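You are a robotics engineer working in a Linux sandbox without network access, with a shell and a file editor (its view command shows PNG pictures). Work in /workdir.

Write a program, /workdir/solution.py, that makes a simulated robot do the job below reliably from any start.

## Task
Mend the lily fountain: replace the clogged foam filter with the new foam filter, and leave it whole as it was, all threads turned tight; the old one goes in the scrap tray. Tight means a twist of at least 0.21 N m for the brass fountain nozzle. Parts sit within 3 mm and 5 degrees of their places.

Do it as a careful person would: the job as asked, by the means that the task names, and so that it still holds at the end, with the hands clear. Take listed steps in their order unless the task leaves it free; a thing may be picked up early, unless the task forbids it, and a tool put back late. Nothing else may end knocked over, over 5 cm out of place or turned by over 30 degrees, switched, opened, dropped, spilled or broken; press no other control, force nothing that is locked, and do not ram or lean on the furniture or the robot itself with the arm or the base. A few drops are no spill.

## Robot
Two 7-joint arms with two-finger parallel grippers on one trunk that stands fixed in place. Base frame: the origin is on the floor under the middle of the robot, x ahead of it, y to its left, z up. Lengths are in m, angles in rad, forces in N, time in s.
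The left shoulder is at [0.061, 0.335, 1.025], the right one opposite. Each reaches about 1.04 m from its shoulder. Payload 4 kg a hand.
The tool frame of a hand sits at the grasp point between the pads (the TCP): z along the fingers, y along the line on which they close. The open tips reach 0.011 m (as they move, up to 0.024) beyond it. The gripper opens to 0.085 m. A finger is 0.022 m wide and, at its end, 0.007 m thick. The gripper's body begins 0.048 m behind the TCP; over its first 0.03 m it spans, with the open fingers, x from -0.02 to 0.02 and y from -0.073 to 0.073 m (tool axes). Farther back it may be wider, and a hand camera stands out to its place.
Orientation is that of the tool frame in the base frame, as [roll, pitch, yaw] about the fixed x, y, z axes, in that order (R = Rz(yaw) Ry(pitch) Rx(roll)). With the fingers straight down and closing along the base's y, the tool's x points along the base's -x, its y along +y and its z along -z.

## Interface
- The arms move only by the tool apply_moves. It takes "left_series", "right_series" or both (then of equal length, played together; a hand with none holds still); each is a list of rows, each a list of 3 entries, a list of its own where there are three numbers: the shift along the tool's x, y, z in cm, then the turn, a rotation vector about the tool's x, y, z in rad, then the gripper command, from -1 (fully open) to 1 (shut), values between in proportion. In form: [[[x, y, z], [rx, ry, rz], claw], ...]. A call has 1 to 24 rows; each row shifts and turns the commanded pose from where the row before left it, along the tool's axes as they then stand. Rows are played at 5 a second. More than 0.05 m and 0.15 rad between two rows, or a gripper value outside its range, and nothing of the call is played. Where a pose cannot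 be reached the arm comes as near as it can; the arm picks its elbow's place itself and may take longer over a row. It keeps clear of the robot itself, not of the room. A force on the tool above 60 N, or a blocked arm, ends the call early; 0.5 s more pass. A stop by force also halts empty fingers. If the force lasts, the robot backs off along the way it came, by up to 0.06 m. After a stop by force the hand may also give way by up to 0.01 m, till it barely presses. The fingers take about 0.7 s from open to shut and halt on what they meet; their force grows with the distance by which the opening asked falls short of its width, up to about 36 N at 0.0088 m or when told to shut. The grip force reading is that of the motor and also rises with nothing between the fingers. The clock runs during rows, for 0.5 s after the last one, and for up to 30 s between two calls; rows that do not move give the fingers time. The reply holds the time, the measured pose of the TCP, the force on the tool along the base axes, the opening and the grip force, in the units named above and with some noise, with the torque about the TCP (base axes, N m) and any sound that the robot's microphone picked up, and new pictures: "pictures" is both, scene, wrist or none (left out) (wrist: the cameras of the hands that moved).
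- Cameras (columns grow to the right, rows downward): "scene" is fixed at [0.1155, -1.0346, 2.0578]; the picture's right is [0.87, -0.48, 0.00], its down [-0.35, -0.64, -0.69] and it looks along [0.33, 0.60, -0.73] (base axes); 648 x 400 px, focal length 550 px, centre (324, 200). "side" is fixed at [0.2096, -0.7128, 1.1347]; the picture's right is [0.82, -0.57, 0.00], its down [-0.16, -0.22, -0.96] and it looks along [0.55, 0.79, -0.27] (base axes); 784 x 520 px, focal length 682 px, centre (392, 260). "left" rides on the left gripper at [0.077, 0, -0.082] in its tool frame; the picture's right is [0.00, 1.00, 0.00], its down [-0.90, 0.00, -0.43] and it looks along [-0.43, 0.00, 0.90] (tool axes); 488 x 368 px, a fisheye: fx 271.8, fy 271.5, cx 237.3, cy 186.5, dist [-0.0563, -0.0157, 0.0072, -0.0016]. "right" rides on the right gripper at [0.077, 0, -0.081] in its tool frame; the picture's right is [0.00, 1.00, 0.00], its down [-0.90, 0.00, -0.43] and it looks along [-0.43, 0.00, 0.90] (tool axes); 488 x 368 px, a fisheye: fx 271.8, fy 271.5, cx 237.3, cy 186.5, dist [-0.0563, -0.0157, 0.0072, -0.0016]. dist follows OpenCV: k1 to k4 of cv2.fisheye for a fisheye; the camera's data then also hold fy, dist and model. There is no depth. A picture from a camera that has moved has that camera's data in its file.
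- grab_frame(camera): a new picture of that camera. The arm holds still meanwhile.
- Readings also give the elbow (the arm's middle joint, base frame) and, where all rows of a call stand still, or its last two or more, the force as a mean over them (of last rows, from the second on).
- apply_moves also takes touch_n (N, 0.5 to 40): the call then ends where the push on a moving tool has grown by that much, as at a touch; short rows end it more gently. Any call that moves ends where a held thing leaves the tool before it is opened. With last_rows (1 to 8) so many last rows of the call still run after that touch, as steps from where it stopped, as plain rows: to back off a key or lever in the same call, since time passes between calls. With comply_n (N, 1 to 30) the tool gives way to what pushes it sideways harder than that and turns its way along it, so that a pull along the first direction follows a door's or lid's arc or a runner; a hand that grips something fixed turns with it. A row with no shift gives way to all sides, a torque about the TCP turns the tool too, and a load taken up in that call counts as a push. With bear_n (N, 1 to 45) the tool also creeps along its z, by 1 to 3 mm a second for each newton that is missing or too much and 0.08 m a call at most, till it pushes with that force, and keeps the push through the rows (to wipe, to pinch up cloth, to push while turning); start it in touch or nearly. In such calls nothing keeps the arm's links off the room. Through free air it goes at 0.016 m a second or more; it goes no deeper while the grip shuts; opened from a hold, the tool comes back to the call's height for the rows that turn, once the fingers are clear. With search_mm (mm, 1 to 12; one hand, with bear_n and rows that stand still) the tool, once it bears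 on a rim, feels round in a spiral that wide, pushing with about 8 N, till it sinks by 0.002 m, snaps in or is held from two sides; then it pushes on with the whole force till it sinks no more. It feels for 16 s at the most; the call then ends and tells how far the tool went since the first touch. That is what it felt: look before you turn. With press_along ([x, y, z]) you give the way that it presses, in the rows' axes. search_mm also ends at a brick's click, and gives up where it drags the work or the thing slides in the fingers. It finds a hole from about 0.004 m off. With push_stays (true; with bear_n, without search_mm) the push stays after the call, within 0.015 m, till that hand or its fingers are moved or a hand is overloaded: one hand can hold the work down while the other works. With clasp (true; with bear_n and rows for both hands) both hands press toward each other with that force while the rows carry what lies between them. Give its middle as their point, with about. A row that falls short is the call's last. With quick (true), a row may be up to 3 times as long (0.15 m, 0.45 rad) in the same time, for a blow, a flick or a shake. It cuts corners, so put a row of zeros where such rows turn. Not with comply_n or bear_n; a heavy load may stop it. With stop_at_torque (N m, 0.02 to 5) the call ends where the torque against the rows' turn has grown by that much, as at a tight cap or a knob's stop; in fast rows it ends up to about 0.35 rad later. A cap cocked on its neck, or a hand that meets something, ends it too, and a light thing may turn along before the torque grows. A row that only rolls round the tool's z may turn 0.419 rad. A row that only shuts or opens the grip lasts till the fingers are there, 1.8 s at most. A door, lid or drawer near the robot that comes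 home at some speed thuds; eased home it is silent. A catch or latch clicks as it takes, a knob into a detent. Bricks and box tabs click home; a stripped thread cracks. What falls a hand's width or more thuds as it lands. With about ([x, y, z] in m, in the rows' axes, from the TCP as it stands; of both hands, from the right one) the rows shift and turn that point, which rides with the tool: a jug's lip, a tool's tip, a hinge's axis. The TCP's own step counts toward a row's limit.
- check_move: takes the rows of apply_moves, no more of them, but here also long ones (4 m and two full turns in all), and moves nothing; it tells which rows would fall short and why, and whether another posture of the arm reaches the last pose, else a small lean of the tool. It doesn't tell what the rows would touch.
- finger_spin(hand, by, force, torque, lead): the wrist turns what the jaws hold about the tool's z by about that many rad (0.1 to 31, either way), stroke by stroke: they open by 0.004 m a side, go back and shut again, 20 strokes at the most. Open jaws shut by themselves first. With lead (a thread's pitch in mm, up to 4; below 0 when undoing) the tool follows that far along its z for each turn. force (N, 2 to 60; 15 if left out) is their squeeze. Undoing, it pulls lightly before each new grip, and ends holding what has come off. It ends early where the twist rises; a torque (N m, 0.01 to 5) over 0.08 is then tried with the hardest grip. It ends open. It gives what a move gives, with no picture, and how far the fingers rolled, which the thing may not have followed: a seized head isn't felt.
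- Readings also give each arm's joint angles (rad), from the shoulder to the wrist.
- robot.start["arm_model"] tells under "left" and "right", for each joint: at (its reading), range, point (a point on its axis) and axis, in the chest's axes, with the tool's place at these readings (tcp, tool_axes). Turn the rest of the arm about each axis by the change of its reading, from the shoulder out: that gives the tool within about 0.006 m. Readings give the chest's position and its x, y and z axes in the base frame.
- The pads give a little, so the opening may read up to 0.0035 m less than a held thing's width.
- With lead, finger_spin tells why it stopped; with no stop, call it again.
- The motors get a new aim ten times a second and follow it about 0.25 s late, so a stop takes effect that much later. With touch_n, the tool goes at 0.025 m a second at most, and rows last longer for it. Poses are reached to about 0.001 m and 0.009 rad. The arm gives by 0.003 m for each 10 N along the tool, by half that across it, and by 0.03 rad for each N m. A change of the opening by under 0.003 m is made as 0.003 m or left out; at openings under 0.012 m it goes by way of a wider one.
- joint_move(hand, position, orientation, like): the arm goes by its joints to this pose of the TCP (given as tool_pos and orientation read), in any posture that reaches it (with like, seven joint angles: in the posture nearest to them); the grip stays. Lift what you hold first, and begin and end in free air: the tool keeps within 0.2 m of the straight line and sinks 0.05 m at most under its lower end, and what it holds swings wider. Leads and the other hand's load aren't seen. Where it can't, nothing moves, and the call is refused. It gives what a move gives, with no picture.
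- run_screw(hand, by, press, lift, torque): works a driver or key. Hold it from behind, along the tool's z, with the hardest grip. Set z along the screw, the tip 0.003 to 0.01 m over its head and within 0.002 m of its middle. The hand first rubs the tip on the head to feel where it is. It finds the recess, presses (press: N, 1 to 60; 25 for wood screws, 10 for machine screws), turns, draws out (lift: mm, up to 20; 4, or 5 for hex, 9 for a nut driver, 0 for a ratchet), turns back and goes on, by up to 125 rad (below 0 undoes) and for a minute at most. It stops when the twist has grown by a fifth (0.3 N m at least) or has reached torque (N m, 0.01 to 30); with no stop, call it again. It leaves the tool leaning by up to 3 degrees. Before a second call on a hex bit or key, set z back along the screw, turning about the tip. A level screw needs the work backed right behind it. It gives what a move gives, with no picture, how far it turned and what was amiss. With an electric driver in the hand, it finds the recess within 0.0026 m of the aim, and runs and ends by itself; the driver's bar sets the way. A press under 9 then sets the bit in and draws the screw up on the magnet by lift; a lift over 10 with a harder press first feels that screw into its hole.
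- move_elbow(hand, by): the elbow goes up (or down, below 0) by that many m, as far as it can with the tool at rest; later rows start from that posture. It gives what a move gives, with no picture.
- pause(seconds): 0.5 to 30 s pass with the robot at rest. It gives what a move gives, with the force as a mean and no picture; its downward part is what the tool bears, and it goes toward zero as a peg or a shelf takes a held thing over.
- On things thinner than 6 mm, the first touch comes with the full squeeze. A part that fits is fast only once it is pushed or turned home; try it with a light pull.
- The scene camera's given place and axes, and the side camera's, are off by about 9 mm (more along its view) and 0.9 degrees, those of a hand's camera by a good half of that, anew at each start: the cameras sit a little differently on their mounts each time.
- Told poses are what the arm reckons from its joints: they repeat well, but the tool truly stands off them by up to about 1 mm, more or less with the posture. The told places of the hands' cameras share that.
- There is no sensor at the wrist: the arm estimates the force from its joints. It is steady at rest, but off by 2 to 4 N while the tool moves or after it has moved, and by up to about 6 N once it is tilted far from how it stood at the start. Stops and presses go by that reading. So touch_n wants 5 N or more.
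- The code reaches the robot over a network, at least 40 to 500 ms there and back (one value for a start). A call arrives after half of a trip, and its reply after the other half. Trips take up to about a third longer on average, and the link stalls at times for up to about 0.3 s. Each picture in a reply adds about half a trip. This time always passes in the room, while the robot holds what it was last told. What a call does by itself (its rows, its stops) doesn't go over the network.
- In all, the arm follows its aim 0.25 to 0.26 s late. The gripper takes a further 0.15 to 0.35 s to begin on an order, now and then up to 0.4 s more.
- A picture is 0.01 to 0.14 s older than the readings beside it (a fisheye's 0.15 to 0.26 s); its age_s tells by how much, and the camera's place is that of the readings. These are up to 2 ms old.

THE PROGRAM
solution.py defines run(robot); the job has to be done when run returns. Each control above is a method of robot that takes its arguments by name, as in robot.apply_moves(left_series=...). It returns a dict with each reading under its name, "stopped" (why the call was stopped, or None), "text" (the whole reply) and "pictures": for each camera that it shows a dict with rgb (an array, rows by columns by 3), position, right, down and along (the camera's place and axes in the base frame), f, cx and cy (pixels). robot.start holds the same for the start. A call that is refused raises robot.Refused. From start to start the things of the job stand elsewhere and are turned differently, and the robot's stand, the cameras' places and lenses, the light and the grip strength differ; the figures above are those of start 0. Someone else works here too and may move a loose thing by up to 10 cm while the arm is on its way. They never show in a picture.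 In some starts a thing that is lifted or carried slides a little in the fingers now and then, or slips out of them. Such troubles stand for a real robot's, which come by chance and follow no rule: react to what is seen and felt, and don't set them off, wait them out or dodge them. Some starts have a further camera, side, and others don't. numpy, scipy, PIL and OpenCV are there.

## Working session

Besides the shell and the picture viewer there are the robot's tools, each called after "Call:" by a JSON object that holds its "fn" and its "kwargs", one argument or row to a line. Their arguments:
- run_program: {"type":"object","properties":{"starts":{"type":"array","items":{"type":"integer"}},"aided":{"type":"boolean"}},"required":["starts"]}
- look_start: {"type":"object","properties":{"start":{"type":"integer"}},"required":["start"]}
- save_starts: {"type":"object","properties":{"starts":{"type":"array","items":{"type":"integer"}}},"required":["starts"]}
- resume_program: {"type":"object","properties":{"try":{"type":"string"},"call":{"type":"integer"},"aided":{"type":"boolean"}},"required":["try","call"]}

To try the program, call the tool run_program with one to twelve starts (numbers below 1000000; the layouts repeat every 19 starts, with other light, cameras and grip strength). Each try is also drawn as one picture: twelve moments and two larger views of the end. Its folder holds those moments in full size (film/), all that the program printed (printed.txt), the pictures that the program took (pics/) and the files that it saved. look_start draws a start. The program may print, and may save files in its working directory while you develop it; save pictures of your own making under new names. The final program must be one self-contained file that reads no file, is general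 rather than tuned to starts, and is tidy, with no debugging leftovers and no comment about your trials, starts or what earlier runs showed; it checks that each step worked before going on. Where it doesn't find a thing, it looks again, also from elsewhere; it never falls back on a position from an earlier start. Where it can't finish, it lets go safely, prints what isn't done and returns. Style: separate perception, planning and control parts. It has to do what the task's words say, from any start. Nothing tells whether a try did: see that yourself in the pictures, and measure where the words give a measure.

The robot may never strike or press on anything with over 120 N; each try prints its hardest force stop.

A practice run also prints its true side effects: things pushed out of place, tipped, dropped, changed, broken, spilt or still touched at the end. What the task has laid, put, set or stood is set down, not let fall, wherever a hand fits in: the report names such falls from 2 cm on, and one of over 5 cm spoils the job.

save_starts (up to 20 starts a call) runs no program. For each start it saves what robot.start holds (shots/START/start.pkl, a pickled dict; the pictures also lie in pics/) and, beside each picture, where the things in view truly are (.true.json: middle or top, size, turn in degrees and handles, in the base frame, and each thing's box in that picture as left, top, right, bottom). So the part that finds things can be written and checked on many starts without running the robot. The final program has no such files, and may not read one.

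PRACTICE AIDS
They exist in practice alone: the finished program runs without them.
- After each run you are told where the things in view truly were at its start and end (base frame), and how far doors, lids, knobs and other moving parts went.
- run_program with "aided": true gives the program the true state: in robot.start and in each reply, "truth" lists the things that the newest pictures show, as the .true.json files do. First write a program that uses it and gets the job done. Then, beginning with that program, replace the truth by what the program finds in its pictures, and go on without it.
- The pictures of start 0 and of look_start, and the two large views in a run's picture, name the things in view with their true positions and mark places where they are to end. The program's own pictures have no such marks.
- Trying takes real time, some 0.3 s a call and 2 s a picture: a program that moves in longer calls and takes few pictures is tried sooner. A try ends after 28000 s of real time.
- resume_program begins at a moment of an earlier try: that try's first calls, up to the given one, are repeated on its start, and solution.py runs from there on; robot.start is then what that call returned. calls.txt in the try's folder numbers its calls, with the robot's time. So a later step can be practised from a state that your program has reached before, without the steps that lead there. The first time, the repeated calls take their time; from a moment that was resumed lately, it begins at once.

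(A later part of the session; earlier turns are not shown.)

View /tmp/v387.png

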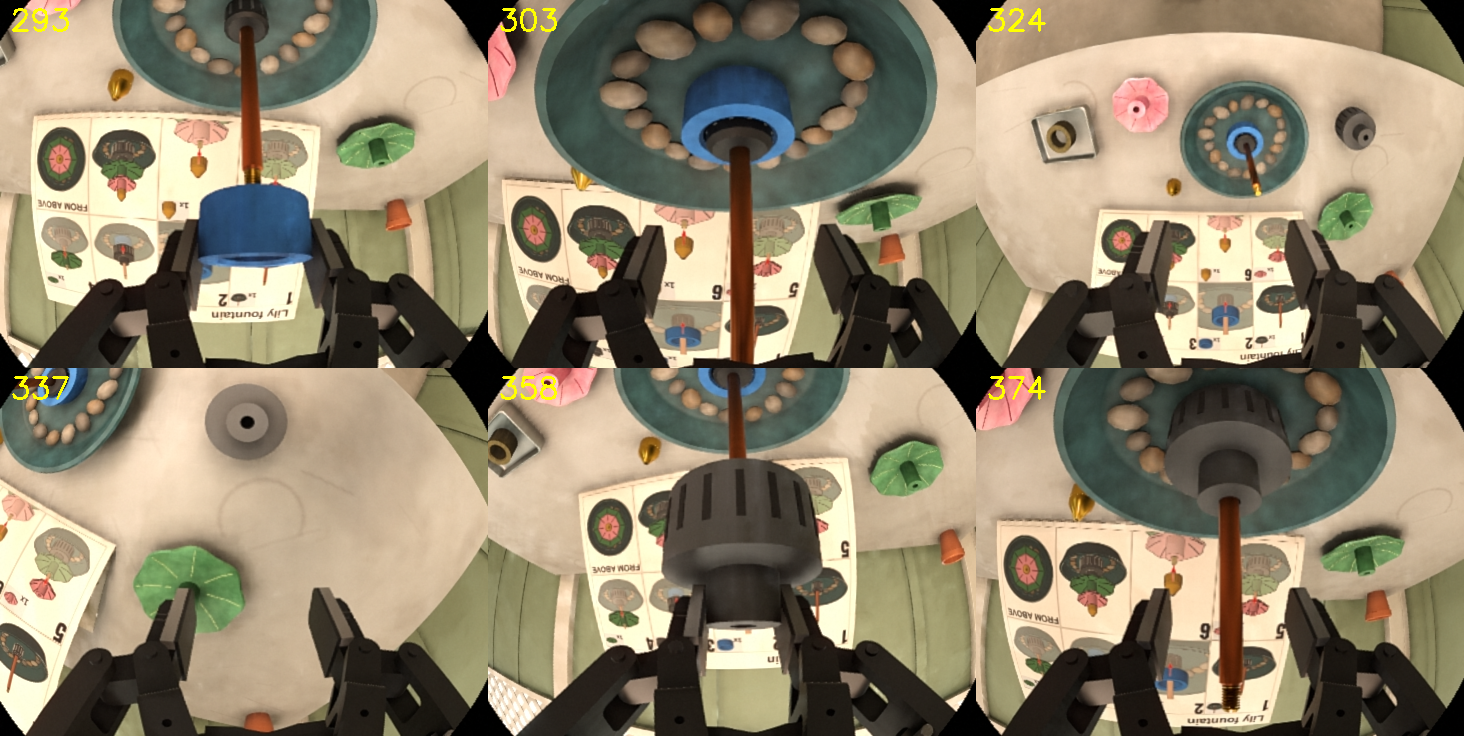

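```bash
cd /workdir; cat src/00_head.py; grep -n "KEEP_TURN\|turn_home\|fit_lobes\|lobed" src/*.py; sed -n 1,260p src/02_perception.py
```

```text
"""Mend the lily fountain: change its foam filter and put it together again.

The file has four parts: what is known of the things (models), perception, planning and control.
Lengths are in m and angles in rad, in the robot's base frame unless said otherwise.
"""
import copy
import itertools
import math
from contextlib import suppress
from dataclasses import dataclass, field, replace
from functools import cached_property, lru_cache

import cv2
import numpy as np
from scipy import ndimage
from scipy.spatial.transform import Rotation
from scipy.stats import siegelslopes

UP = np.array([0.0, 0.0, 1.0])


class Failure(Exception):
    """A step of the job could not be done."""


class Lost(Exception):
    """The held part has left the fingers."""


def rot(vector):
    return Rotation.from_rotvec(vector).as_matrix()


def rotvec(matrix):
    return Rotation.from_matrix(matrix).as_rotvec()


def heading(angle):
    return np.array([math.cos(angle), math.sin(angle), 0.0])


def bearing(vector):
    return math.atan2(vector[1], vector[0])


def wrap(angle, period=2 * math.pi):
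    return (angle + period / 2) % period - period / 2


def flat(vector):
    return np.array([vector[0], vector[1], 0.0])


def norm(vector):
    return float(np.linalg.norm(vector))


@dataclass
class Pose:
    """A rigid placement. A part's origin is the middle of its foot, its z the axis of its bore."""
    p: np.ndarray
    R: np.ndarray = field(default_factory=lambda: np.eye(3))

    def __matmul__(self, other):
        return Pose(self.p + self.R @ other.p, self.R @ other.R)

    def inverse(self):
        return Pose(-self.R.T @ self.p, self.R.T)

    def apply(self, points):
        return points @ self.R.T + self.p

    def moved(self, shift):
        return Pose(self.p + shift, self.R)

    def turned(self, vector, about):
        turn = rot(vector)
        return Pose(about + turn @ (self.p - about), turn @ self.R)

    def on_axis(self, height):
        return self.p + height * self.R[:, 2]

    @property
    def lean(self):
        return math.acos(np.clip(self.R[2, 2], -1, 1))


src/01_models.py:29:        self.lobed = any(len(r) > 2 for piece in pieces for r in piece)
src/01_models.py:73:KEEP_TURN = (COVER, LARGE, SMALL)             # these go back turned about the pipe as they were
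src/02_perception.py:205:    sigma = np.r_[np.broadcast_to(shift, 3), np.broadcast_to(lean, 3), spin * shape.lobed]
src/02_perception.py:222:def fit_lobes(views, shape, guess, *limits, trust=0.0):
src/02_perception.py:224:    fits = [fit(views, shape, Pose(guess.p, guess.R @ rot(k * math.pi / 16 * UP)), *limits) for k in range(4 if shape.lobed else 1)]
src/02_perception.py:287:        return {part: Pose(foot + x[6:9] + part.seat * UP, pose.R @ rot(turn * part.shape.lobed * UP))
src/02b_table.py:152:    fits = [fit_lobes(views, shape, hint, 0.005, 0.2) for hint in hints]
src/02b_table.py:156:        fits += ranked(fit_lobes(views, shape, pose, 0.005, 0.2) for pose in guesses)[:1]
src/03_planning.py:71:    def turn_home(self, part, pose):
src/03_planning.py:73:        return wrap(bearing(self.homes[part].R[:, 0]) - bearing(pose.R[:, 0]), math.pi / 4) if part in KEEP_TURN else 0.0
src/03_planning.py:237:    if part in KEEP_TURN or by_ends(held):
src/03_planning.py:331:    grips = ((hand, held_by(hand, part, pose)) for hand in any_grips(site, part, pose, skews) if not part.shape.lobed)
src/04_control.py:290:        pose, support = fit_lobes([view], part.shape, pose, shift, lean, trust=0.12)
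src/05_job.py:22:            poses = {part: fit_lobes(views, part.shape, Pose(foot + part.seat * UP), 0.005)[0] for part in FOUND[2:]}
src/05_job.py:169:        pose, support = fit_lobes([view], part.shape, seat, (0, 0.001, 0.01), 0, rot(self.arm.hand.azimuth * UP), (24, 12, 6, 3))
src/05_job.py:193:        hand = replace(hand, azimuth=hand.azimuth + self.site.turn_home(self.part, hand.pose @ self.held))
src/05_job.py:243:            turn = site.turn_home(part, pose)

# --------------------------------------------------------------------------------- perception

def ramp(x, zero, one):
    return np.clip((x - zero) / (one - zero), 0, 1)


def burnt(level):
    """How surely a channel of a pixel is overexposed."""
    return ramp(level, 238, 248)


# How well a pixel fits each colour, from log(red / green), log(blue / green), its brightness
# and its raw channels: overexposure washes out blue and pink.
COLOURS = {
    "blue": lambda a, b, v, raw: ramp(a, -0.2, -0.35) * np.maximum(ramp(b, 0.2, 0.33), burnt(raw[2])),
    "teal": lambda a, b, v, raw: ramp(a, -0.1, -0.22) * ramp(abs(b - 0.02), 0.2, 0.13),
    "green": lambda a, b, v, raw: ramp(a, -0.17, -0.3) * ramp(b, -0.12, -0.22),
    "pink": lambda a, b, v, raw: np.maximum(ramp(a, 0.15, 0.3) * ramp(b, -0.08, 0.0),
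                                            burnt(raw[0]) * ramp(raw[0] - raw[1], 5, 12) * ramp(b, 0.03, 0.07)),
    "brass": lambda a, b, v, raw: ramp(b, -0.35, -0.6) * ramp(a, 0.0, 0.1) * ramp(v, 0.08, 0.14),
    "brown": lambda a, b, v, raw: ramp(abs(a - 0.1), 0.16, 0.09) * ramp(abs(b + 0.52), 0.26, 0.17),
    "grey": lambda a, b, v, raw: (ramp(np.hypot(a + 0.02, b - 0.02) - 0.012 / v, 0.16, 0.08)
                                  * np.interp(v, (0.2, 0.58, 0.78), (1, 0.6, 0))),
}


def table_white(rgb):
    """The colour of the pale surface that fills most of a picture from above. If it is overexposed, its shadows tell its hue."""
    pixels = rgb[40:230, 60:430].reshape(-1, 3).astype(float)
    pale = np.ptp(pixels, axis=1) < 0.4 * pixels.max(1)
    white = np.median(pixels[pale & (pixels.mean(1) >= np.percentile(pixels.mean(1), 40))], axis=0)
    shaded = pixels[pale & (abs(pixels.max(1) - 235) < 15)]
    if white.max() < 250 or len(shaded) < 100:
        return white
    hue = np.median(shaded / shaded.mean(1, keepdims=True), axis=0)
    return hue * (white / hue).max()


def sample(image, uv):
    return cv2.remap(image, uv[..., 0].astype("f4"), uv[..., 1].astype("f4"), cv2.INTER_LINEAR,
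                     borderMode=cv2.BORDER_REPLICATE)


class View:
    """A picture of the hand's fisheye camera. The mount is the error of its told place and axes."""

    def __init__(self, picture, tool, opening, white, mount):
        self.lens, self.tool, self.opening = picture, tool, opening
        left, _, right = np.linalg.svd(np.array([picture["right"], picture["down"], picture["along"]]).T)
        self.told = Pose(np.array(picture["position"]), left @ right)
        rgb = cv2.GaussianBlur(picture["rgb"].astype("f4"), (0, 0), 0.7)
        self.image = (rgb + 2) / (white + 2).astype("f4")
        red, green, blue = cv2.split(np.log(self.image))
        self.chroma = (red - green, blue - green, self.image.max(2), cv2.split(rgb))
        self.maps = {}
        self.relief = None    # where given, the heights of things that may stand in the line of sight
        self.remount(mount)

    def camera(self, mount):
        return self.told @ Pose(mount[:3], rot(mount[3:6]))

    def remount(self, mount):
        self.pose = self.camera(mount)
        rows, columns = np.indices(self.image.shape[:2])
        self.hidden = np.hypot(columns - self.lens["cx"], rows - self.lens["cy"]) > 0.96 * self.lens["f"]
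        for box in finger_boxes(self.opening):
            self.hide(self.tool.apply(np.array(list(itertools.product(*box.T)))))

    def hide(self, points):
        """Leaves out what lies behind the convex hull of these points."""
        mask = np.zeros(self.hidden.shape, "u1")
        cv2.fillConvexPoly(mask, cv2.convexHull(np.round(self.project(points)).astype("i4")), 1)
        self.hidden |= cv2.dilate(mask, np.ones((9, 9), "u1")) > 0

    def colour(self, name):
        if name not in self.maps:
            self.maps[name] = COLOURS[name](*self.chroma).astype("f4")
        return self.maps[name]

    def distorted(self, angle):
        return angle * np.polyval([*self.lens["dist"][::-1], 1], np.minimum(angle, 1.3) ** 2)

    def pixels(self, points):
        """Projects points given in the camera's frame."""
        radius = np.hypot(points[..., 0], points[..., 1]) + 1e-12
        scale = self.distorted(np.arctan2(radius, points[..., 2])) / radius
        return np.stack([self.lens["cx"] + self.lens["f"] * scale * points[..., 0],
                         self.lens["cy"] + self.lens["fy"] * scale * points[..., 1]], -1)

    def project(self, points):
        return self.pixels(self.pose.inverse().apply(points))

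    def sees(self, uv):
        height, width = self.hidden.shape
        u, v = np.round(uv).astype(int).reshape(-1, 2).T
        seen = (u >= 3) & (u < width - 3) & (v >= 3) & (v < height - 3)
        seen[seen] = ~self.hidden[v[seen], u[seen]]
        return seen.reshape(uv.shape[:-1])

    def blocked(self, points):
        """Which of these points are behind the relief."""
        lines = points[:, None] + np.linspace(0.05, 0.9, 18)[:, None] * (self.pose.p - points)[:, None]
        return (lines[..., 2] < self.relief[cell_of(lines)]).any(1)

    def ray(self, u, v):
        x, y = (u - self.lens["cx"]) / self.lens["f"], (v - self.lens["cy"]) / self.lens["fy"]
        angles = np.linspace(0, 1.3, 261)
        angle = np.interp(math.hypot(x, y), self.distorted(angles), angles)
        return self.pose.R @ (math.sin(angle) * heading(math.atan2(y, x)) + math.cos(angle) * UP)

    def patches(self, colour, most=4):
        """The rays through the largest patches of a colour."""
        mask = ((self.colour(colour) > 0.5) & ~self.hidden).astype("u1")
        _, _, stats, middles = cv2.connectedComponentsWithStats(cv2.morphologyEx(mask, cv2.MORPH_OPEN, np.ones((3, 3))))
        order = 1 + np.argsort(-stats[1:, cv2.CC_STAT_AREA])
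        return [self.ray(*middles[i]) for i in order[:most] if stats[i, cv2.CC_STAT_AREA] >= 20]


def outline(view, shape, placed):
    """Points along the visible outline of a shape placed in the camera's frame.

    Returns them in the shape's frame, as pixels, and their outward normals in the picture.
    """
    loops = []
    for piece in shape.pieces:
        uv = view.pixels(placed.apply(piece))
        hull = cv2.convexHull(uv.astype("f4"), returnPoints=False)[:, 0]
        hull = np.r_[hull, hull[0]]
        arc = np.r_[0, np.cumsum(np.linalg.norm(np.diff(uv[hull], axis=0), axis=1))]
        along = np.linspace(0, arc[-1], int(np.clip(arc[-1] / 3, 16, 220)), endpoint=False)
        k = np.searchsorted(arc, along, side="right") - 1
        share = ((along - arc[k]) / np.maximum(arc[k + 1] - arc[k], 1e-9))[:, None]
        points = piece[hull[k]] * (1 - share) + piece[hull[k + 1]] * share
        edge = view.pixels(placed.apply(points))
        tangent = np.roll(edge, -1, 0) - np.roll(edge, 1, 0)
        normals = np.c_[tangent[:, 1], -tangent[:, 0]] / (np.linalg.norm(tangent, axis=1)[:, None] + 1e-12)
        on_surface = abs(wrap(hull[k + 1] - hull[k], Shape.STEPS)) <= 2    # no chord from lobe to lobe
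        loops.append((points, edge, normals, on_surface))
    kept = []
    for points, edge, normals, keep in loops:
        keep = keep & view.sees(edge)
        if view.relief is not None:
            keep &= ~view.blocked((view.pose @ placed).apply(points))
        for _, other, other_normals, _ in loops:
            if other is not edge:
                keep &= (edge @ other_normals.T - (other * other_normals).sum(1)).max(1) > 1.0
        kept.append((points[keep], edge[keep], normals[keep]))
    return [np.vstack(column) for column in zip(*kept)]


def find_edges(view, colour, uv, normals, span):
    """How many pixels out along each normal the colour ends, and whether it does so within the span."""
    if not len(uv):
        return np.zeros(0), np.zeros(0, bool)
    step = 0.5
    offsets = np.arange(-span - 4, span + 4 + step, step)
    lines = uv[:, None] + offsets[None, :, None] * normals[:, None]
    profile = ndimage.gaussian_filter1d(sample(view.image, lines), 1.2, axis=1)
    slope = np.linalg.norm(np.gradient(profile, axis=1), axis=2)
    fits = ndimage.uniform_filter1d(sample(view.colour(colour), lines), 5, axis=1)
    contrast = np.roll(fits, 5, 1) - np.roll(fits, -5, 1)
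    peak = (slope >= np.roll(slope, 1, 1)) & (slope > np.roll(slope, -1, 1))
    usable = peak & (abs(offsets) <= span) & (contrast > 0.3) & view.sees(lines)
    score = usable * np.sqrt(slope) * contrast * np.exp(-0.5 * (offsets / span) ** 2)
    rows, best = np.arange(len(uv)), np.clip(score.argmax(1), 1, len(offsets) - 2)
    before, at, after = slope[rows, best - 1], slope[rows, best], slope[rows, best + 1]
    between = np.clip(0.5 * (before - after) / np.minimum(before - 2 * at + after, -1e-9), -1, 1)
    return offsets[best] + step * between, score[rows, best] > 0


def refine(layout, sigma, spans):
    """Fits parameters so that the outlines meet the edges in the pictures, from coarse to fine.

    layout(x) lists (view, shape, its pose in the camera's frame); sigma is how far each parameter
    is expected to stray from 0. Returns the parameters and the share of the outlines that fits.
    """
    sigma = np.array(sigma, float)
    x = np.zeros(len(sigma))
    for span in spans:
        matches, total = [], 0
        for view, shape, placed in layout(x):
            points, uv, normals = outline(view, shape, placed)
            offsets, found = find_edges(view, shape.colour, uv, normals, span)
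            matches.append((points[found], (uv + offsets[:, None] * normals)[found], normals[found]))
            total += len(points)

        def misses(x):
            return np.concatenate([((view.pixels(placed.apply(points)) - edges) * normals).sum(1)
                                   for (view, _, placed), (points, edges, normals) in zip(layout(x), matches)])

        for _ in range(3):
            miss = misses(x)
            slopes = np.array([(misses(x + step) - miss) / 1e-3 for step in np.diag(sigma * 1e-3)])
            weighted = slopes / (1 + (miss / max(0.6, span / 5)) ** 2)
            x = x - sigma * np.linalg.solve(weighted @ slopes.T + np.eye(len(x)), weighted @ miss + x / sigma)
    return x, (abs(misses(x)) < 1.5).sum() / max(total, 20)


def fit(views, shape, guess, shift, lean=0.0, axes=np.eye(3), spans=(14, 8, 4, 3), spin=0.1):
    """The pose of a shape near a guess, and the share of its outline that fits.

    shift and lean are the expected errors along the three axes and about them, spin that about its own axis.
    """
    sigma = np.r_[np.broadcast_to(shift, 3), np.broadcast_to(lean, 3), spin * shape.lobed]
    free = np.flatnonzero(sigma)

    def pose(x):
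        full = np.zeros(7)
        full[free] = x
        spun = Pose(guess.p, guess.R @ rot(full[6] * UP))
        return spun.turned(axes @ full[3:6], guess.on_axis(shape.height / 2)).moved(axes @ full[:3])

    def layout(x):
        placed = pose(x)
        return [(view, shape, view.pose.inverse() @ placed) for view in views]

    x, support = refine(layout, sigma[free], spans)
    return pose(x), support


def fit_lobes(views, shape, guess, *limits, trust=0.0):
    """As fit, for a dish that may be turned anyhow about its axis. Another turn than the guessed one has to fit better by trust."""
    fits = [fit(views, shape, Pose(guess.p, guess.R @ rot(k * math.pi / 16 * UP)), *limits) for k in range(4 if shape.lobed else 1)]
    best = max(fits, key=lambda result: result[1])
    return best if best[1] > fits[0][1] + trust else fits[0]


def fit_held(view, part, shape, held):
    """The pose in the tool frame of a part between the pads, which can slide and turn only along them.

    One view hardly tells a shift from sliding down, so a part that has moved is taken to have sunk if that fits.
    """
    closing, start = view.tool.R[:, 1], view.tool @ held
    axes = np.c_[np.cross(closing, UP), closing, UP]

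    def near(guess, shift, sink, lean):
        return fit([view], shape, guess, (shift, 0.0005, sink), (0, lean, 0), axes, (20, 10, 5, 3), spin=0.0)

    pose, support = near(start, 0.003, 0.003, 0.05)
    if not part.soft and norm(pose.p - start.p) > 0.003:
        other, other_support = near(start, 0.001, 0.012, 0.05)
        if other_support > support - 0.05 and other.p[2] < start.p[2]:
            pose, support = other, other_support
    if support < 0.5:
        sunk = (start.moved(-sink * UP) for sink in (0.0, 0.008))
        guesses = [pose.turned(turn * closing, pose.on_axis(part.hold)) for pose in sunk for turn in (-0.35, 0.0, 0.35)]
        other, other_support = max((near(guess, 0.006, 0.006, 0.2) for guess in guesses), key=lambda result: result[1])
        if other_support > support + 0.15:
            pose, support = other, other_support
    return view.tool.inverse() @ pose, support


def crossings(views, colour):
    """Points where the rays to patches of a colour in two views meet."""
    points = []
    for first, second in itertools.combinations(views, 2):
        for a, b in itertools.product(first.patches(colour), second.patches(colour)):
            s, t = np.linalg.lstsq(np.c_[a, -b], second.pose.p - first.pose.p, rcond=None)[0]
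            p, q = first.pose.p + s * a, second.pose.p + t * b
```

```bash
cd /workdir; cat src/03_planning.py
```

```text
# ----------------------------------------------------------------------------------- planning

HOVER = 0.06 * UP
CLUTTER_HEIGHT = 0.27    # taken for whatever stands on the table and is no part of the job
LEAFLET_SLOPE = 1.6      # the leaflet leans back from the robot, no more steeply than this
SHADOW = 0.035           # how far round a thing the table doesn't look bare
USUAL_SWING = 0.45       # of the hand from the outward azimuth: it keeps the wrist clear of its limits
SQUARE, ASKEW = [0.0], [-0.2, 0.2, -0.4, 0.4]    # how far the pads may have to press a lying part into line
# Ways to look at a thing: the hand's swing, and the ray from the camera to the thing in the tool frame.
STRAIGHT_ON = (USUAL_SWING, (-0.2, 0, 1))
ALL_ROUND = [(USUAL_SWING, (-0.25, -0.45, 1)), (USUAL_SWING, (-0.25, 0.45, 1)), (USUAL_SWING, (0.05, 0, 1)), (2.8, (-0.25, 0, 1))]


def footprint(points):
    """The outline on the grid of a convex body with these points."""
    return cv2.convexHull(np.c_[cell_of(points)[::-1]].astype("i4"))


def height_map(things, table):
    """How high over the table these shapes, each with its pose, reach on each cell."""
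    layers = [np.zeros(CELLS)]
    for shape, pose in things:
        if shape.hollow is not None and pose.lean < 0.2:
            layers.append(np.interp(distances(pose.p), *shape.hollow, right=-1) + pose.p[2] - table)
        else:
            layers += [cv2.fillConvexPoly(np.zeros(CELLS), footprint(points), points[:, 2].max() - table)
                       for points in map(pose.apply, shape.pieces)]
    return np.max(layers, axis=0).astype("f4")


class Site:
    """What is known of the table and the things on it."""

    def __init__(self, foot, homes, bare, tray):
        self.foot = foot                # the middle of the basin's underside
        self.homes = homes              # each part's pose on the fountain, from the foot
        self.stack = list(FOUND)        # the parts on the pipe
        self.loose = {}                 # the poses of the parts lying about; None where it isn't known
        self.last = {}                  # where each part was last seen or let go
        self.tray = tray
        self.top = np.zeros(CELLS, "u1")
        cv2.fillConvexPoly(self.top, cv2.convexHull(cv2.findNonZero(bare.astype("u1"))), 1)
        self.ground = bare | (distances(foot) < BASIN.radius + SHADOW) & (self.top > 0)    # where the job's things may stand
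        if tray is not None:
            self.ground |= (distances(tray.p) < TRAY_RADIUS) & (self.top > 0)
        self.leaflet, behind = find_leaflet(self.ground, self.top)
        self.by_leaflet = cv2.dilate(self.leaflet.astype("u1"), disc(0.04)) > 0
        self.clutter = np.clip(np.where(self.by_leaflet, LEAFLET_SLOPE * behind, np.inf), 0, CLUTTER_HEIGHT)

    @property
    def table(self):
        return self.foot[2]

    def explain(self, middle, radius):
        """Marks the table under a known thing and its shadow as ground."""
        self.ground |= (distances(middle) < radius + SHADOW * ~self.leaflet) & (self.top > 0)

    def credit(self, near=None):
        """How far a find is to be believed on each cell: the leaflet's drawings look like the parts."""
        credit = self.top * (self.ground | ~self.leaflet) * np.where(self.by_leaflet, 0.7, 1.0)
        return credit if near is None else credit * (distances(near) < 0.07)

    def home(self, part):
        return self.homes[part].moved(self.foot)

    def seat(self, part):
        """A part's pose on the fountain, true to the pipe's axis."""
        return Pose(self.foot + part.seat * UP, rot(bearing(self.homes[part].R[:, 0]) * UP))

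    def turn_home(self, part, pose):
        """The least turn about the upright that brings a part's lobes from this pose to where they were."""
        return wrap(bearing(self.homes[part].R[:, 0]) - bearing(pose.R[:, 0]), math.pi / 4) if part in KEEP_TURN else 0.0

    def in_tray(self, part):
        pose = self.loose.get(part)
        if pose is None or self.tray is None:
            return False
        points = self.tray.inverse().apply(pose.apply(part.shape.points))
        return (abs(points[:, :2]) < np.array(TRAY[:2]) / 2).all() and points[:, 2].min() < TRAY_FLOOR + 0.005

    def stands(self, part):
        """Whether a loose part stands upright on the table itself."""
        pose = self.loose[part]
        return pose is not None and pose.lean < 0.1 and abs(pose.p[2] - self.table) < 0.004

    def from_pipe(self, part):
        """How far from the pipe's axis a part was last seen."""
        return norm(flat(self.last.get(part, self.foot) - self.foot))

    def record(self, part, pose):
        """Books a part where it has been seen; as lost, if it hasn't."""
        if pose is None:
            return self.lose(part)
        self.last[part] = pose.on_axis(part.shape.height / 2)
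        if norm(pose.p - self.foot - part.seat * UP) < (0.008 if part is NOZZLE else 0.004) and pose.lean < 0.12:
            self.loose.pop(part, None)
            self.stack.append(part)
        elif pose.lean < 0.15 and abs(pose.p[2] - self.table) < 0.005:
            self.loose[part] = Pose(flat(pose.p) + self.table * UP, rot(bearing(pose.R[:, 0]) * UP))
            self.explain(pose.p, part.shape.radius)
        else:
            self.loose[part] = pose

    def lose(self, part):
        """Books a part's place as unknown."""
        self.stack = [other for other in self.stack if other != part]
        self.loose[part] = None

    def loose_heights(self, without=None):
        """The height over the table of the loose parts on each cell."""
        things = [(part.shape, pose) for part, pose in self.loose.items() if pose is not None and part != without]
        return height_map(things, self.table)

    def heights(self, without=None):
        """The height over the table of all that stands on each cell."""
        fountain = [(BASIN, Pose(self.foot))] + [(part.shape, self.home(part)) for part in self.stack]
        layers = [self.clutter * cv2.morphologyEx(self.top * ~self.ground, cv2.MORPH_OPEN, disc(0.02)),
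                  height_map(fountain, self.table), self.loose_heights(without)]
        if self.tray is not None:
            rim = footprint(self.tray.apply(np.array([(x / 2, y / 2, 0) for x in (-1, 1) for y in (-1, 1)]) * TRAY))
            layers.append(cv2.polylines(cv2.fillConvexPoly(np.zeros(CELLS), rim, TRAY_FLOOR), [rim], True, TRAY[2]))
        return np.max(layers, axis=0).astype("f4")

    def relief(self, margin, without=None):
        """The heights in the base frame, with everything widened by a margin."""
        return cv2.dilate(self.heights(without), disc(margin)) + self.table


@lru_cache
def hand_points(opening):
    """Points all over the hand's surface, in the tool frame."""
    points = []
    for low, high in [*finger_boxes(opening), *HAND_BODY]:
        lattice = np.array(list(itertools.product(*(np.linspace(a, b, 2 + int(abs(b - a) / 0.009)) for a, b in zip(low, high)))))
        points.append(lattice[((lattice == low) | (lattice == high)).any(1)])
    return np.vstack(points)


def loaded_points(part, held):
    return np.vstack([hand_points(part.width), held.apply(part.shape.points)])


def gap(relief, hand, points):
    """How far the lowest of these points on the hand is over the relief."""
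    points = hand.pose.apply(points)
    return (points[:, 2] - relief[cell_of(points)]).min()


def wrist_of(hand):
    return hand.p - WRIST_TO_TCP * hand.pose.R[:, 2] - SHOULDER


def ceiling(hand):
    """The greatest height at which the stretched arm holds the hand like this."""
    wrist = wrist_of(hand)
    return hand.p[2] - wrist[2] + math.sqrt(max(0.733 ** 2 - norm(flat(wrist)) ** 2, 0))


def reachable(hand, spare=1.0):
    """Whether the arm holds this pose with room to spare at its joints; with spare 0, whether it just does."""
    wrist = wrist_of(hand)
    distance, swing = norm(wrist), hand.azimuth - outward(hand.p)
    most_swing = 4.4 if abs(hand.tilt) > 0.3 else 6.2
    if not (0.27 + 0.02 * spare < distance < 0.734 - 0.012 * spare and -0.2 + 0.3 * spare < swing < most_swing - 0.4 * spare):
        return False
    line = wrist / distance
    rise = (UP - line * line[2]) / norm(UP - line * line[2])
    along = (UPPER_ARM ** 2 + distance ** 2 - FOREARM ** 2) / (2 * distance)
    elbow = along * line + math.sqrt(UPPER_ARM ** 2 - along ** 2) * rise
    bend = math.acos(np.clip((wrist - elbow) @ hand.pose.R[:, 2] / FOREARM, -1, 1))
    return bend < 2.0 - 0.3 * spare and norm(flat(elbow)) > 0.06 * spare and flat(elbow) @ wrist > 0


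def workable(hand, relief, points):
    """Whether the hand can come straight down to this pose."""
    return reachable(hand) and reachable(hand.moved(HOVER)) and gap(relief, hand, points) > 0.001


def route(site, start, goal, points, clearance):
    """A low way between two poses: up, across over whatever is between them, and down. None if out of reach.

    Where the arm can't lift the hand high enough on the direct line, the hand swings first or last,
    or goes round by the robot's side.
    """
    wide, narrow = site.relief(clearance), site.relief(0.003)
    between = start.toward(goal, 0.5)
    for stations in ([], [replace(start, azimuth=goal.azimuth)], [replace(goal, azimuth=start.azimuth)],
                     [between.moved(-0.15 * heading(outward(between.p)))]):
        line = [start]
        for a, b in zip([start, *stations], [*stations, goal]):
            count = 1 + int(max(norm(b.p - a.p) / 0.02, abs(b.azimuth - a.azimuth) / 0.1, abs(b.tilt - a.tilt) / 0.1))
            line += [a.toward(b, (k + 1) / count) for k in range(count)]
        heights = ndimage.maximum_filter1d([hand.p[2] + clearance - gap(wide, hand, points) for hand in line], 3)
        heights = np.minimum(np.maximum.accumulate(heights), np.maximum.accumulate(heights[::-1])[::-1])
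        way = [hand.moved((min(max(height, hand.p[2]), ceiling(hand)) - hand.p[2]) * UP) for hand, height in zip(line, heights)]
        if all(gap(narrow, hand, points) >= 0 and reachable(hand, 0.0) for hand in way[1:-1]):
            return [*way, goal]
    return None


def straightened(way):
    """The way without the poses that lie close to the straight line between their neighbours."""
    first, last = way[0], way[-1]
    if len(way) < 3:
        return way
    line = last.p - first.p
    offsets = [norm(hand.p - first.p - line * np.clip((hand.p - first.p) @ line / (line @ line + 1e-12), 0, 1)) for hand in way]
    if max(offsets) < 0.002 and abs(last.azimuth - first.azimuth) + abs(last.tilt - first.tilt) < 0.25:
        return [first, last]
    k = int(np.argmax(offsets)) if max(offsets) >= 0.002 else len(way) // 2
    return straightened(way[:k + 1])[:-1] + straightened(way[k:])


def swings(point, most=4.0):
    """Azimuths for the hand at a point, the most comfortable first."""
    return sorted(outward(point) + np.arange(0.2, most, 0.25), key=lambda a: abs(a - outward(point) - USUAL_SWING))


def gripping(part, pose, azimuth, tilt=None, higher=0.0, farther=0.0, aside=0.0):
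    """The hand that holds a part across its axis; by default in the grip with which it goes onto the pipe.

    The hold may be higher on the part, farther out on the pads or aside from their middle.
    """
    hand = Hand(pose.on_axis(part.hold + higher), azimuth, part.tilt if tilt is None else tilt)
    return hand.moved(-hand.pose.R @ (aside, 0, part.depth + farther))


def held_by(hand, part, pose):
    """A part's pose in the tool frame once the flat pads have shut on it and pressed it into line."""
    held = hand.pose.inverse() @ pose
    axis = held.R[:, 2]
    wanted = axis * ((0, 1, 0) if by_ends(held) else (1, 0, 1))
    middle = held.on_axis(part.shape.height / 2 if by_ends(held) else part.hold)
    turn = Rotation.align_vectors([wanted / norm(wanted)], [axis])[0].as_rotvec()
    held = held.turned(turn, middle).moved([0, -middle[1], 0])
    if part in KEEP_TURN or by_ends(held):
        return held
    return Pose(held.p, np.c_[np.cross([0, 1, 0], held.R[:, 2]), [0, 1, 0], held.R[:, 2]])


def by_ends(held):
    return abs(held.R[1, 2]) > 0.7


def upright_tilt(held):
    """The hand's tilt at which the held part is upright."""
    return math.atan2(-held.R[0, 2], -held.R[2, 2])


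def fit_for_pipe(part, held):
    """Whether a part is held well enough to go onto the pipe."""
    return not by_ends(held) and abs(upright_tilt(held) - part.tilt) < 0.12 and norm(held.on_axis(part.hold) - part.depth * UP) < 0.006


def placing(part, held, spot, azimuth, tilt):
    """The hand that rests the held part on a spot."""
    hand = Hand(np.zeros(3), azimuth, tilt)
    pose = hand.pose @ held
    return hand.moved(spot - flat(pose.on_axis(part.shape.height / 2)) - hand.pose.apply(loaded_points(part, held))[:, 2].min() * UP)


def working_grip(site, part):
    """The hand that takes a standing part in the grip for the pipe, or None."""
    if not site.stands(part):
        return None
    relief, pose = site.relief(0.005, part), site.loose[part]
    hands = (gripping(part, pose, azimuth) for azimuth in swings(pose.p))
    return next((hand for hand in hands if workable(hand, relief, hand_points(part.opening))), None)


def pipe_grip(site, part):
    """The hand that takes a part off the pipe, turned clear of whatever has fallen beside it."""
    relief = cv2.dilate(site.loose_heights(), disc(0.005)) + site.table
    hands = [gripping(part, site.seat(part), azimuth) for azimuth in swings(site.foot)]
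    return next((hand for hand in hands if reachable(hand, 0.0) and gap(relief, hand, hand_points(part.opening)) > 0.001), hands[0])


def grip_kinds(part, pose, skews):
    """Lists of (azimuth, higher, farther, aside) for a part as it lies: across its axis and, for a nozzle, by its ends."""
    holds = [(0, 0, 0), (0, 0.003, 0), (0.003, 0.003, 0)]
    offside = [(0, 0, -0.005), (0, 0, 0.005)]
    along = [bearing(pose.R[:, 2]) + k * math.pi + skew for skew in skews for k in range(-1, 4)]
    azimuths = swings(pose.p, 5.8) if abs(pose.R[2, 2]) > 0.98 else along
    kinds = [[(azimuth, *hold) for azimuth in azimuths for hold in some] for some in (holds, offside)]
    if part is NOZZLE and abs(pose.lean - math.pi / 2) < 0.6:
        middle = part.shape.height / 2 - part.hold
        kinds.append([(azimuth + math.pi / 2, middle, farther, 0) for azimuth in along for farther in (-0.003, 0.002)])
    return kinds


def any_grips(site, part, pose, skews):
    """All ways to take a part as it lies; of each kind the most upright hands first."""
    relief = site.relief(0.003, part)
    own = pose.apply(part.shape.points[np.hypot(*part.shape.points[:, :2].T) > part.opening / 2])
    boxes = np.sort(np.vstack([finger_boxes(part.opening), HAND_BODY]), axis=1)
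    for kind, tilt in itertools.product(grip_kinds(part, pose, skews), sorted(np.arange(-0.91, 0.8, 0.13), key=abs)):
        for azimuth, *hold in kind:
            hand = gripping(part, pose, azimuth, tilt, *hold)
            if workable(hand, relief, hand_points(part.opening)) and workable(hand, relief, hand_points(part.width)):
                inside = hand.pose.inverse().apply(own)[:, None]
                if not ((inside > boxes[:, 0]) & (inside < boxes[:, 1])).all(2).any():
                    yield hand


def can_rest(part, held, tilt):
    """Whether the held part gets down to the table at this tilt before the hand does, or all but."""
    pose = placing(part, held, np.zeros(3), 0.0, tilt).pose @ held
    return abs(tilt) < 0.95 and pose.apply(part.shape.points)[:, 2].min() < 0.0025


def can_stand(part, held):
    return not by_ends(held) and can_rest(part, held, upright_tilt(held))


def resting_tilt(part, held):
    """The hand's tilt for setting the held part down: standing if the grip allows it, else as near to lying as can be."""
    if by_ends(held):
        return 0.0
    tilt = upright_tilt(held)
    return tilt if can_stand(part, held) else float(np.clip(tilt - math.copysign(math.pi / 2, tilt), -0.9, 0.9))


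def righting_grip(site, part, pose, skews=SQUARE):
    """A grip from which a part can be stood upright, or None."""
    return next((hand for hand in any_grips(site, part, pose, skews) if can_stand(part, held_by(hand, part, pose))), None)


def laying_grip(site, part, pose, skews):
    """A grip from which a part can be laid down better, or None. A dish doesn't stay on its side."""
    grips = ((hand, held_by(hand, part, pose)) for hand in any_grips(site, part, pose, skews) if not part.shape.lobed)
    return next((hand for hand, held in grips if can_rest(part, held, resting_tilt(part, held))), None)


def rescue_grip(site, part):
    """The best way to hold a part as it lies, and the hand that does so; that is None if there is no way."""
    for skews, way, plan in itertools.product((SQUARE, ASKEW), WAYS[part], (righting_grip, laying_grip)):
        hand = plan(site, way, site.loose[part], skews)
        if hand is not None:
            return way, hand
    return part, None


def free_spots(site, part):
    """Spots on the table with room for a part, out of the way of the hand's later work."""
    free = (site.ground & (site.heights(part) == 0)).astype("u1")
    later = [gripping(OLD, site.home(OLD), outward(site.foot) + USUAL_SWING)]
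    if site.tray is not None and not site.in_tray(OLD):
        later.append(gripping(OLD, site.tray, outward(site.tray.p) + USUAL_SWING))
    if NEW in site.loose and part is not NEW:
        later.append(working_grip(site, NEW))
    for hand in filter(None, later):
        points = hand.pose.apply(hand_points(OLD.opening))
        free[cell_of(points[points[:, 2] < site.table + part.shape.height + 0.015])] = 0
    room = cv2.distanceTransform(free, cv2.DIST_L2, 5) * CELL
    return grid_points(site.table)[::8, ::8][room[::8, ::8] > max(part.shape.radius + 0.025, 0.05)]


def resting_place(site, part, held, start):
    """The hand that sets the held part down near by, where it can be taken again. None if there is no room.

    The part is stood upright if the grip allows it, and else laid down, best so that a next grip does.
    """
    upright, tilt, usual = can_stand(part, held), resting_tilt(part, held), WAYS[part][0]
    relief, load = site.relief(0.012, part), loaded_points(part, held)

    def effort(choice):
        spot, azimuth = choice
        awkward = 0.01 * abs(azimuth - start.azimuth) if abs(tilt) < 0.3 else 0.1 * abs(azimuth - outward(spot) - USUAL_SWING)
        remote = 3 * max(norm(flat(spot - SHOULDER)) - 0.76, 0)
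        return norm(flat(spot - start.p)) + norm(spot - site.foot) + awkward + remote

    def handy(pose):
        if upright:
            return any(workable(gripping(usual, pose, a), relief, hand_points(usual.opening)) for a in swings(pose.p, 1.0))
        return abs(wrap(bearing(-pose.R[:, 2]) - outward(pose.p) - USUAL_SWING)) < 0.3 and righting_grip(site, usual, pose)

    choices = sorted(((spot, azimuth) for spot in free_spots(site, part) for azimuth in swings(spot, 5.8)), key=effort)
    for choosy, (spot, azimuth) in itertools.product((True, False), choices):
        hand = placing(part, held, spot, azimuth, tilt)
        if workable(hand, relief, hand_points(part.opening)) and (not choosy or handy(hand.pose @ held)):
            if route(site, start, hand.moved(HOVER), load, 0.015):
                return hand
    return None


def viewpoint(site, target, distance, sight, points):
    """A hand that has the target in a given sight, from as steeply as can be, or None."""
    relief, (swing, ray) = site.relief(0.02), sight
    for tilt, stretch in itertools.product((0.1, 0.3, 0.5, 0.75), (1.0, 1.3)):
        hand = Hand(target, outward(target) + swing, tilt)
        hand = hand.moved(-hand.pose.R @ (CAMERA + stretch * distance * np.array(ray) / norm(ray)))
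        if reachable(hand) and gap(relief, hand, points) > 0.02:
            return hand
    return None
```

```bash
cd /workdir; sed -n 205,440p src/04_control.py; cat dev/plain.py; cat dev/yaw.py; cat dev/ed.py
```

```text
        for hand in OVERVIEWS:
            if self.site:
                self.travel(hand.moved(shift))
            else:
                self.arm.follow([hand.moved(shift)], step=0.045)
            views.append(self.look_past_load())
        return views

    def calibrate(self, views, foot, poses):
        for _ in range(2):
            self.mount, foot, poses, support = calibrate(views, self.mount, foot, poses)
            for view in views:
                view.remount(self.mount)
        return foot, poses, support

    def take_stock(self):
        """Looks over the table again: follows the fountain and books the parts that have moved as lost."""
        site, views = self.site, self.overview()
        foot = find_basin(views, site.foot, 0.12)
        if foot is None:
            raise Failure("the fountain isn't to be seen")
        if norm(foot - site.foot) > 0.005:
            site.foot = foot
        for part in [part for part in site.loose if site.stands(part)]:
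            if fit(views, part.shape, site.loose[part], (0.004, 0.004, 0))[1] < 0.25:
                site.lose(part)

    def fountain_stayed(self, view):
        """Checks the fountain's place in a close view and follows it if it has moved."""
        pose, support = fit([view], BASIN, Pose(self.site.foot), (0.005, 0.005, 0))
        if support < 0.2:
            self.take_stock()
            return False
        if norm(pose.p - self.site.foot) > 0.003:
            self.site.foot = pose.p
            return False
        return True

    def locate_tray(self):
        """Finds the tray from close by; from high up first, if it isn't where it was last seen."""
        site = self.site
        points = grid_points(site.table)
        for attempt in range(3):
            if site.tray is None or attempt:
                views = self.overview()
                if site.tray is None or attempt > 1:
                    places = tray_places(bare_table(views, site.foot), site.foot)
                else:
                    places = points[distances(site.tray.p) < 0.13][::3]
                site.tray = find_tray(views, places) or site.tray
            if site.tray is not None:
                tray = find_tray(self.look_at(site.tray.p, 0.27, [STRAIGHT_ON]), points[distances(site.tray.p) < 0.03])
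                if tray is not None and norm(tray.p - site.tray.p) < 0.015:
                    site.tray = tray
                    site.explain(tray.p, TRAY_RADIUS)
                    return
        raise Failure("the scrap tray isn't to be seen")

    def inspect(self, part, guess):
        """Looks at a loose part from all round. Returns its pose, or None if it isn't there."""
        site, middle = self.site, guess.on_axis(part.shape.height / 2)
        views = self.look_at(middle, 0.17 + 2 * part.shape.radius, ALL_ROUND)
        found = find_part(views, part, site.table, site.credit(middle), [guess]) if len(views) > 1 else []
        return next((pose for pose, support in found if support > 0.4), None)

    def search(self, part):
        """Looks for a lost part all over the table, into the fountain and round its last place. Returns whether it was found."""
        site = self.site
        targets = [None, site.foot + 0.06 * UP]
        if site.from_pipe(part) > BASIN.radius:
            targets.append(flat(site.last[part]) + site.table * UP)
        for target in targets:
            views = self.overview() if target is None else self.look_at(target, 0.25, ALL_ROUND)
            for guess, support in find_part(views, part, site.table, site.credit())[:2]:
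                pose = self.inspect(part, guess) if support > 0.18 else None
                if pose is not None:
                    site.record(part, pose)
                    self.inspected = part
                    return True
        return False

    def refit(self, part, pose, shift, lean):
        """Fits a part anew from where the hand is. Returns its pose, or None if it isn't seen near the given one."""
        view = self.look()
        view.relief = self.site.relief(0.0, part)
        pose, support = fit_lobes([view], part.shape, pose, shift, lean, trust=0.12)
        return pose if support > 0.35 else None

    def still_there(self, part):
        """Looks at a loose part once more. One that has just been inspected may be hard to see from here, and is trusted."""
        site = self.site
        limits = ((0.01, 0.01, 0.0005), 0) if site.stands(part) else ((0.004, 0.004, 0.0005), (0.03, 0.03, 0.1))
        pose = self.refit(part, site.loose[part], *limits)
        if pose is not None:
            site.record(part, pose)
        elif part != self.inspected:
            site.lose(part)
        return site.loose.get(part) is not None

    def check_load(self):
        """Makes sure that the part is still held and sees how it lies in the fingers now. Returns the view.

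        How far off squashed foam is can't be told from its size; only changes from the first look count.
        """
        view, part = self.look(), self.part
        expected = self.held @ self.bias if self.bias else self.held
        shape = part.shape.squashed(self.arm.opening + 0.001) if part.soft else part.shape
        seen, support = fit_held(view, part, shape, expected)
        if not self.arm.feels_load and (support < 0.5 or norm(seen.p - expected.p) > 0.005):
            raise Lost("the part isn't in the fingers")
        if support > 0.3:
            self.bias = self.bias or self.held.inverse() @ seen
            self.held = seen @ self.bias.inverse()
        return view

    # Taking and setting down

    def close_on(self, part, pose):
        """Shuts the fingers on a part and takes it off the site's books."""
        self.part, self.inspected = part, None
        self.bias = None if part.soft else Pose(np.zeros(3))
        self.site.loose.pop(part, None)
        self.arm.grip(part.squeeze)
        self.held = held_by(self.arm.hand, part, pose)

    def clear_height(self):
        """The height of the TCP at which the held part is just off the pipe."""
        lowest = (self.arm.pose @ self.held).apply(self.part.shape.points)[:, 2].min()
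        return self.arm.pose.p[2] + self.site.table + PIPE_TOP + 0.008 - lowest

    def lift_off_pipe(self):
        arm, part = self.arm, self.part
        low, clear = arm.pose.p[2], self.clear_height()
        if not any(arm.lift(clear, force, 0.005) for force in (12, 20)):
            arm.lower(low, 12)
            self.site.record(part, self.let_go())
            raise Failure(f"the {part.name} sticks on the pipe")

    def let_go(self):
        """Opens the fingers a little. Returns the pose in which the part was left."""
        pose, width = self.arm.pose @ self.held, max(self.arm.opening, self.part.width)
        self.site.last[self.part] = pose.p
        self.part = self.held = None
        self.arm.grip(width + 0.009)
        return pose

    def pick_up(self, part, hand):
        """Takes a loose part in the planned grip. Returns False if it has moved too far for that."""
        site, arm = self.site, self.arm
        planned = site.loose[part]
        arm.grip(part.opening)
        self.travel(hand.moved(HOVER))
        for above in (True, False):
            if not self.still_there(part) or norm(site.loose[part].p - planned.p) > 0.008:
                arm.shift((hand.p + HOVER - arm.pose.p)[2] * UP)
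                return False
            aim = hand.moved(flat(site.loose[part].on_axis(part.hold) - planned.on_axis(part.hold)))
            if above:
                arm.creep(aim.moved(HOVER / 2))
                arm.lower(aim.p[2], 7)
                if arm.pose.p[2] > aim.p[2] + 0.008:
                    arm.shift(HOVER)
                    site.lose(part)
                    raise Failure(f"the fingers don't get round the {part.name}")
            elif norm(flat(aim.p - arm.pose.p)) > 0.001:
                arm.shift(flat(aim.p - arm.pose.p), 0.003)
        self.close_on(part, site.loose[part])
        if not arm.feels_load:
            self.let_go()
            arm.shift(HOVER)
            site.lose(part)
            raise Failure(f"the fingers have missed the {part.name}")
        if site.from_pipe(part) < part.shape.radius:
            self.lift_off_pipe()
        else:
            arm.shift(0.015 * UP, 0.008)
        self.check_load()
        return True

    def set_down(self, hand):
        """Rests the held part where this hand would, lets go and sees that it stays."""
        site, arm, part = self.site, self.arm, self.part
        planned = hand.pose @ self.held
        spot = flat(planned.on_axis(part.shape.height / 2)) + hand.pose.apply(self.body())[:, 2].min() * UP
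        self.travel(hand.moved(HOVER))
        self.check_load()
        tilt = upright_tilt(self.held)
        level = planned.lean < 0.3 and abs(tilt - hand.tilt) < 0.4 and can_stand(part, self.held)
        hand = placing(part, self.held, spot, hand.azimuth, tilt if level else hand.tilt)
        arm.creep(hand.moved(0.01 * UP))
        for force in (5, 8):
            arm.lower(hand.p[2] - (0.0015 if part.soft else 0.004), force, 0.003)
            if arm.pose.p[2] < hand.p[2] + 0.004:
                break
        early = max(arm.pose.p[2] - hand.p[2], 0.0)    # by as much as the part has slid down unseen
        if early > 0.012:
            arm.shift(HOVER)
            raise Failure(f"something is in the way of the {part.name}")
        pose = self.let_go().moved(-early * UP)
        arm.shift(HOVER)
        site.record(part, self.refit(part, pose, (0.004, 0.004, 0.001), 0.05))

    def park(self):
        hand = resting_place(self.site, self.part, self.held, self.arm.hand)
        if hand is None:
            raise Failure(f"there is no room for the {self.part.name}")
        self.set_down(hand)

    def rescue(self, part):
        """Takes a part as it lies and sets it down better. Returns False if the hand can't get at it."""
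        way, hand = rescue_grip(self.site, part)
        if hand is not None and self.pick_up(way, hand):
            self.park()
        return hand is not None

# views of a plain run, rebuilt from its pics/
exec(open('/workdir/dev/lib.py').read())
import json
from PIL import Image
_l,_,_r=np.linalg.svd(np.array([[0,1,0],[-0.9,0,-0.43],[-0.43,0,0.9]]).T); CAM=Pose(CAMERA,_l@_r)
def pfiles(run): return [f for f in sorted(glob.glob(f'/workdir/runs/{run}/pics/*_left.png'),key=lambda f:int(f.split('/')[-1].split('_')[0]))][1:]
def pview(f,white=None,mount=np.zeros(6),opening=0.085):
    d=json.load(open(f[:-3]+'json')); d['rgb']=np.array(Image.open(f).convert('RGB'))
    l,_,r=np.linalg.svd(np.array([d['right'],d['down'],d['along']]).T); tool=Pose(np.array(d['position']),l@r)@CAM.inverse()
    if white is None: white=table_white(d['rgb'])
    v=View(d,tool,opening,white,mount); v.white=white; v.name=f.replace('pics/','snap_'); return v
def psite(run):
    F=pfiles(run); w=pview(F[0]).white; V=[pview(f,w) for f in F[:6]]; foot=find_fountain(V[:3]); mount=np.zeros(6)
    poses={p:fit_lobes(V[:3],p.shape,Pose(foot+p.seat*UP),0.005)[0] for p in FOUND[2:]}
    for vs in (V[:3],V[:3],V,V):
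        mount,foot,poses,sup=calibrate(vs,mount,foot,poses)
        for v in V: v.remount(mount)
    bare=bare_table(V[:3],foot); s=Site(foot,{p:Pose(p.seat*UP) for p in (NEW,*FOUND)},bare,find_tray(V[:3],tray_places(bare,foot)))
    s.explain(s.tray.p,0.082)
    return s,w,mount,F
# the dishes' turn on the pipe in each look from over it, against the turn at the survey
exec(open('/workdir/dev/lib.py').read())
import re
for run in sys.argv[1:]:
    S=[(int(f[-7:-4]),f) for f in states(run)]; L=open(f'runs/{run}/log.txt').read().split('\n'); call=0; out=[]; stack=[]
    s=loadsite(S[-1][1])
    for l in L:
        m=re.match(r'#(\d+)',l)
        if m: call=int(m[1])
        if 'slide_on>feel' in l: out.append('feel')
        if 'let_go>grip' in l: out.append('go')
        m=re.search(r'snap (\d+) (reach_over_pipe|nozzle_rise)',l)
        if m:
            v=lv(run,int(m[1])); t=''
            for p in (LARGE,SMALL):
                pose,sup=fit_lobes([v],p.shape,s.seat(p),0.001)
                if sup>0.4: t+=f'{p.name[0]}{math.degrees(wrap(bearing(pose.R[:,0])-bearing(s.seat(p).R[:,0]),math.pi/4)):+.0f}'
            out.append(f'#{call}:{t}')
    print(run,' '.join(out))
def rep(f,a,b,n=1):
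    p='/workdir/src/'+f; s=open(p).read(); assert s.count(a)>=1,(f,a[:60]); assert n!=1 or s.count(a)==1,('multi',a[:60]); open(p,'w').write(s.replace(a,b))
def repdef(f,name,new):
    import re
    p='/workdir/src/'+f; L=open(p).read().split('\n')
    i=[k for k,l in enumerate(L) if re.match(r'\s*def '+name+r'\(',l)]; assert len(i)==1,(name,i); i=i[0]; ind=len(L[i])-len(L[i].lstrip()); j=i+1
    while j<len(L) and (not L[j].strip() or len(L[j])-len(L[j].lstrip())>ind): j+=1
    while not L[j-1].strip(): j-=1
    L[i:j]=new.strip('\n').split('\n') if new.strip() else []; open(p,'w').write('\n'.join(L))
M,P,T,PL,C,J='01_models.py','02_perception.py','02b_table.py','03_planning.py','04_control.py','05_job.py'
```

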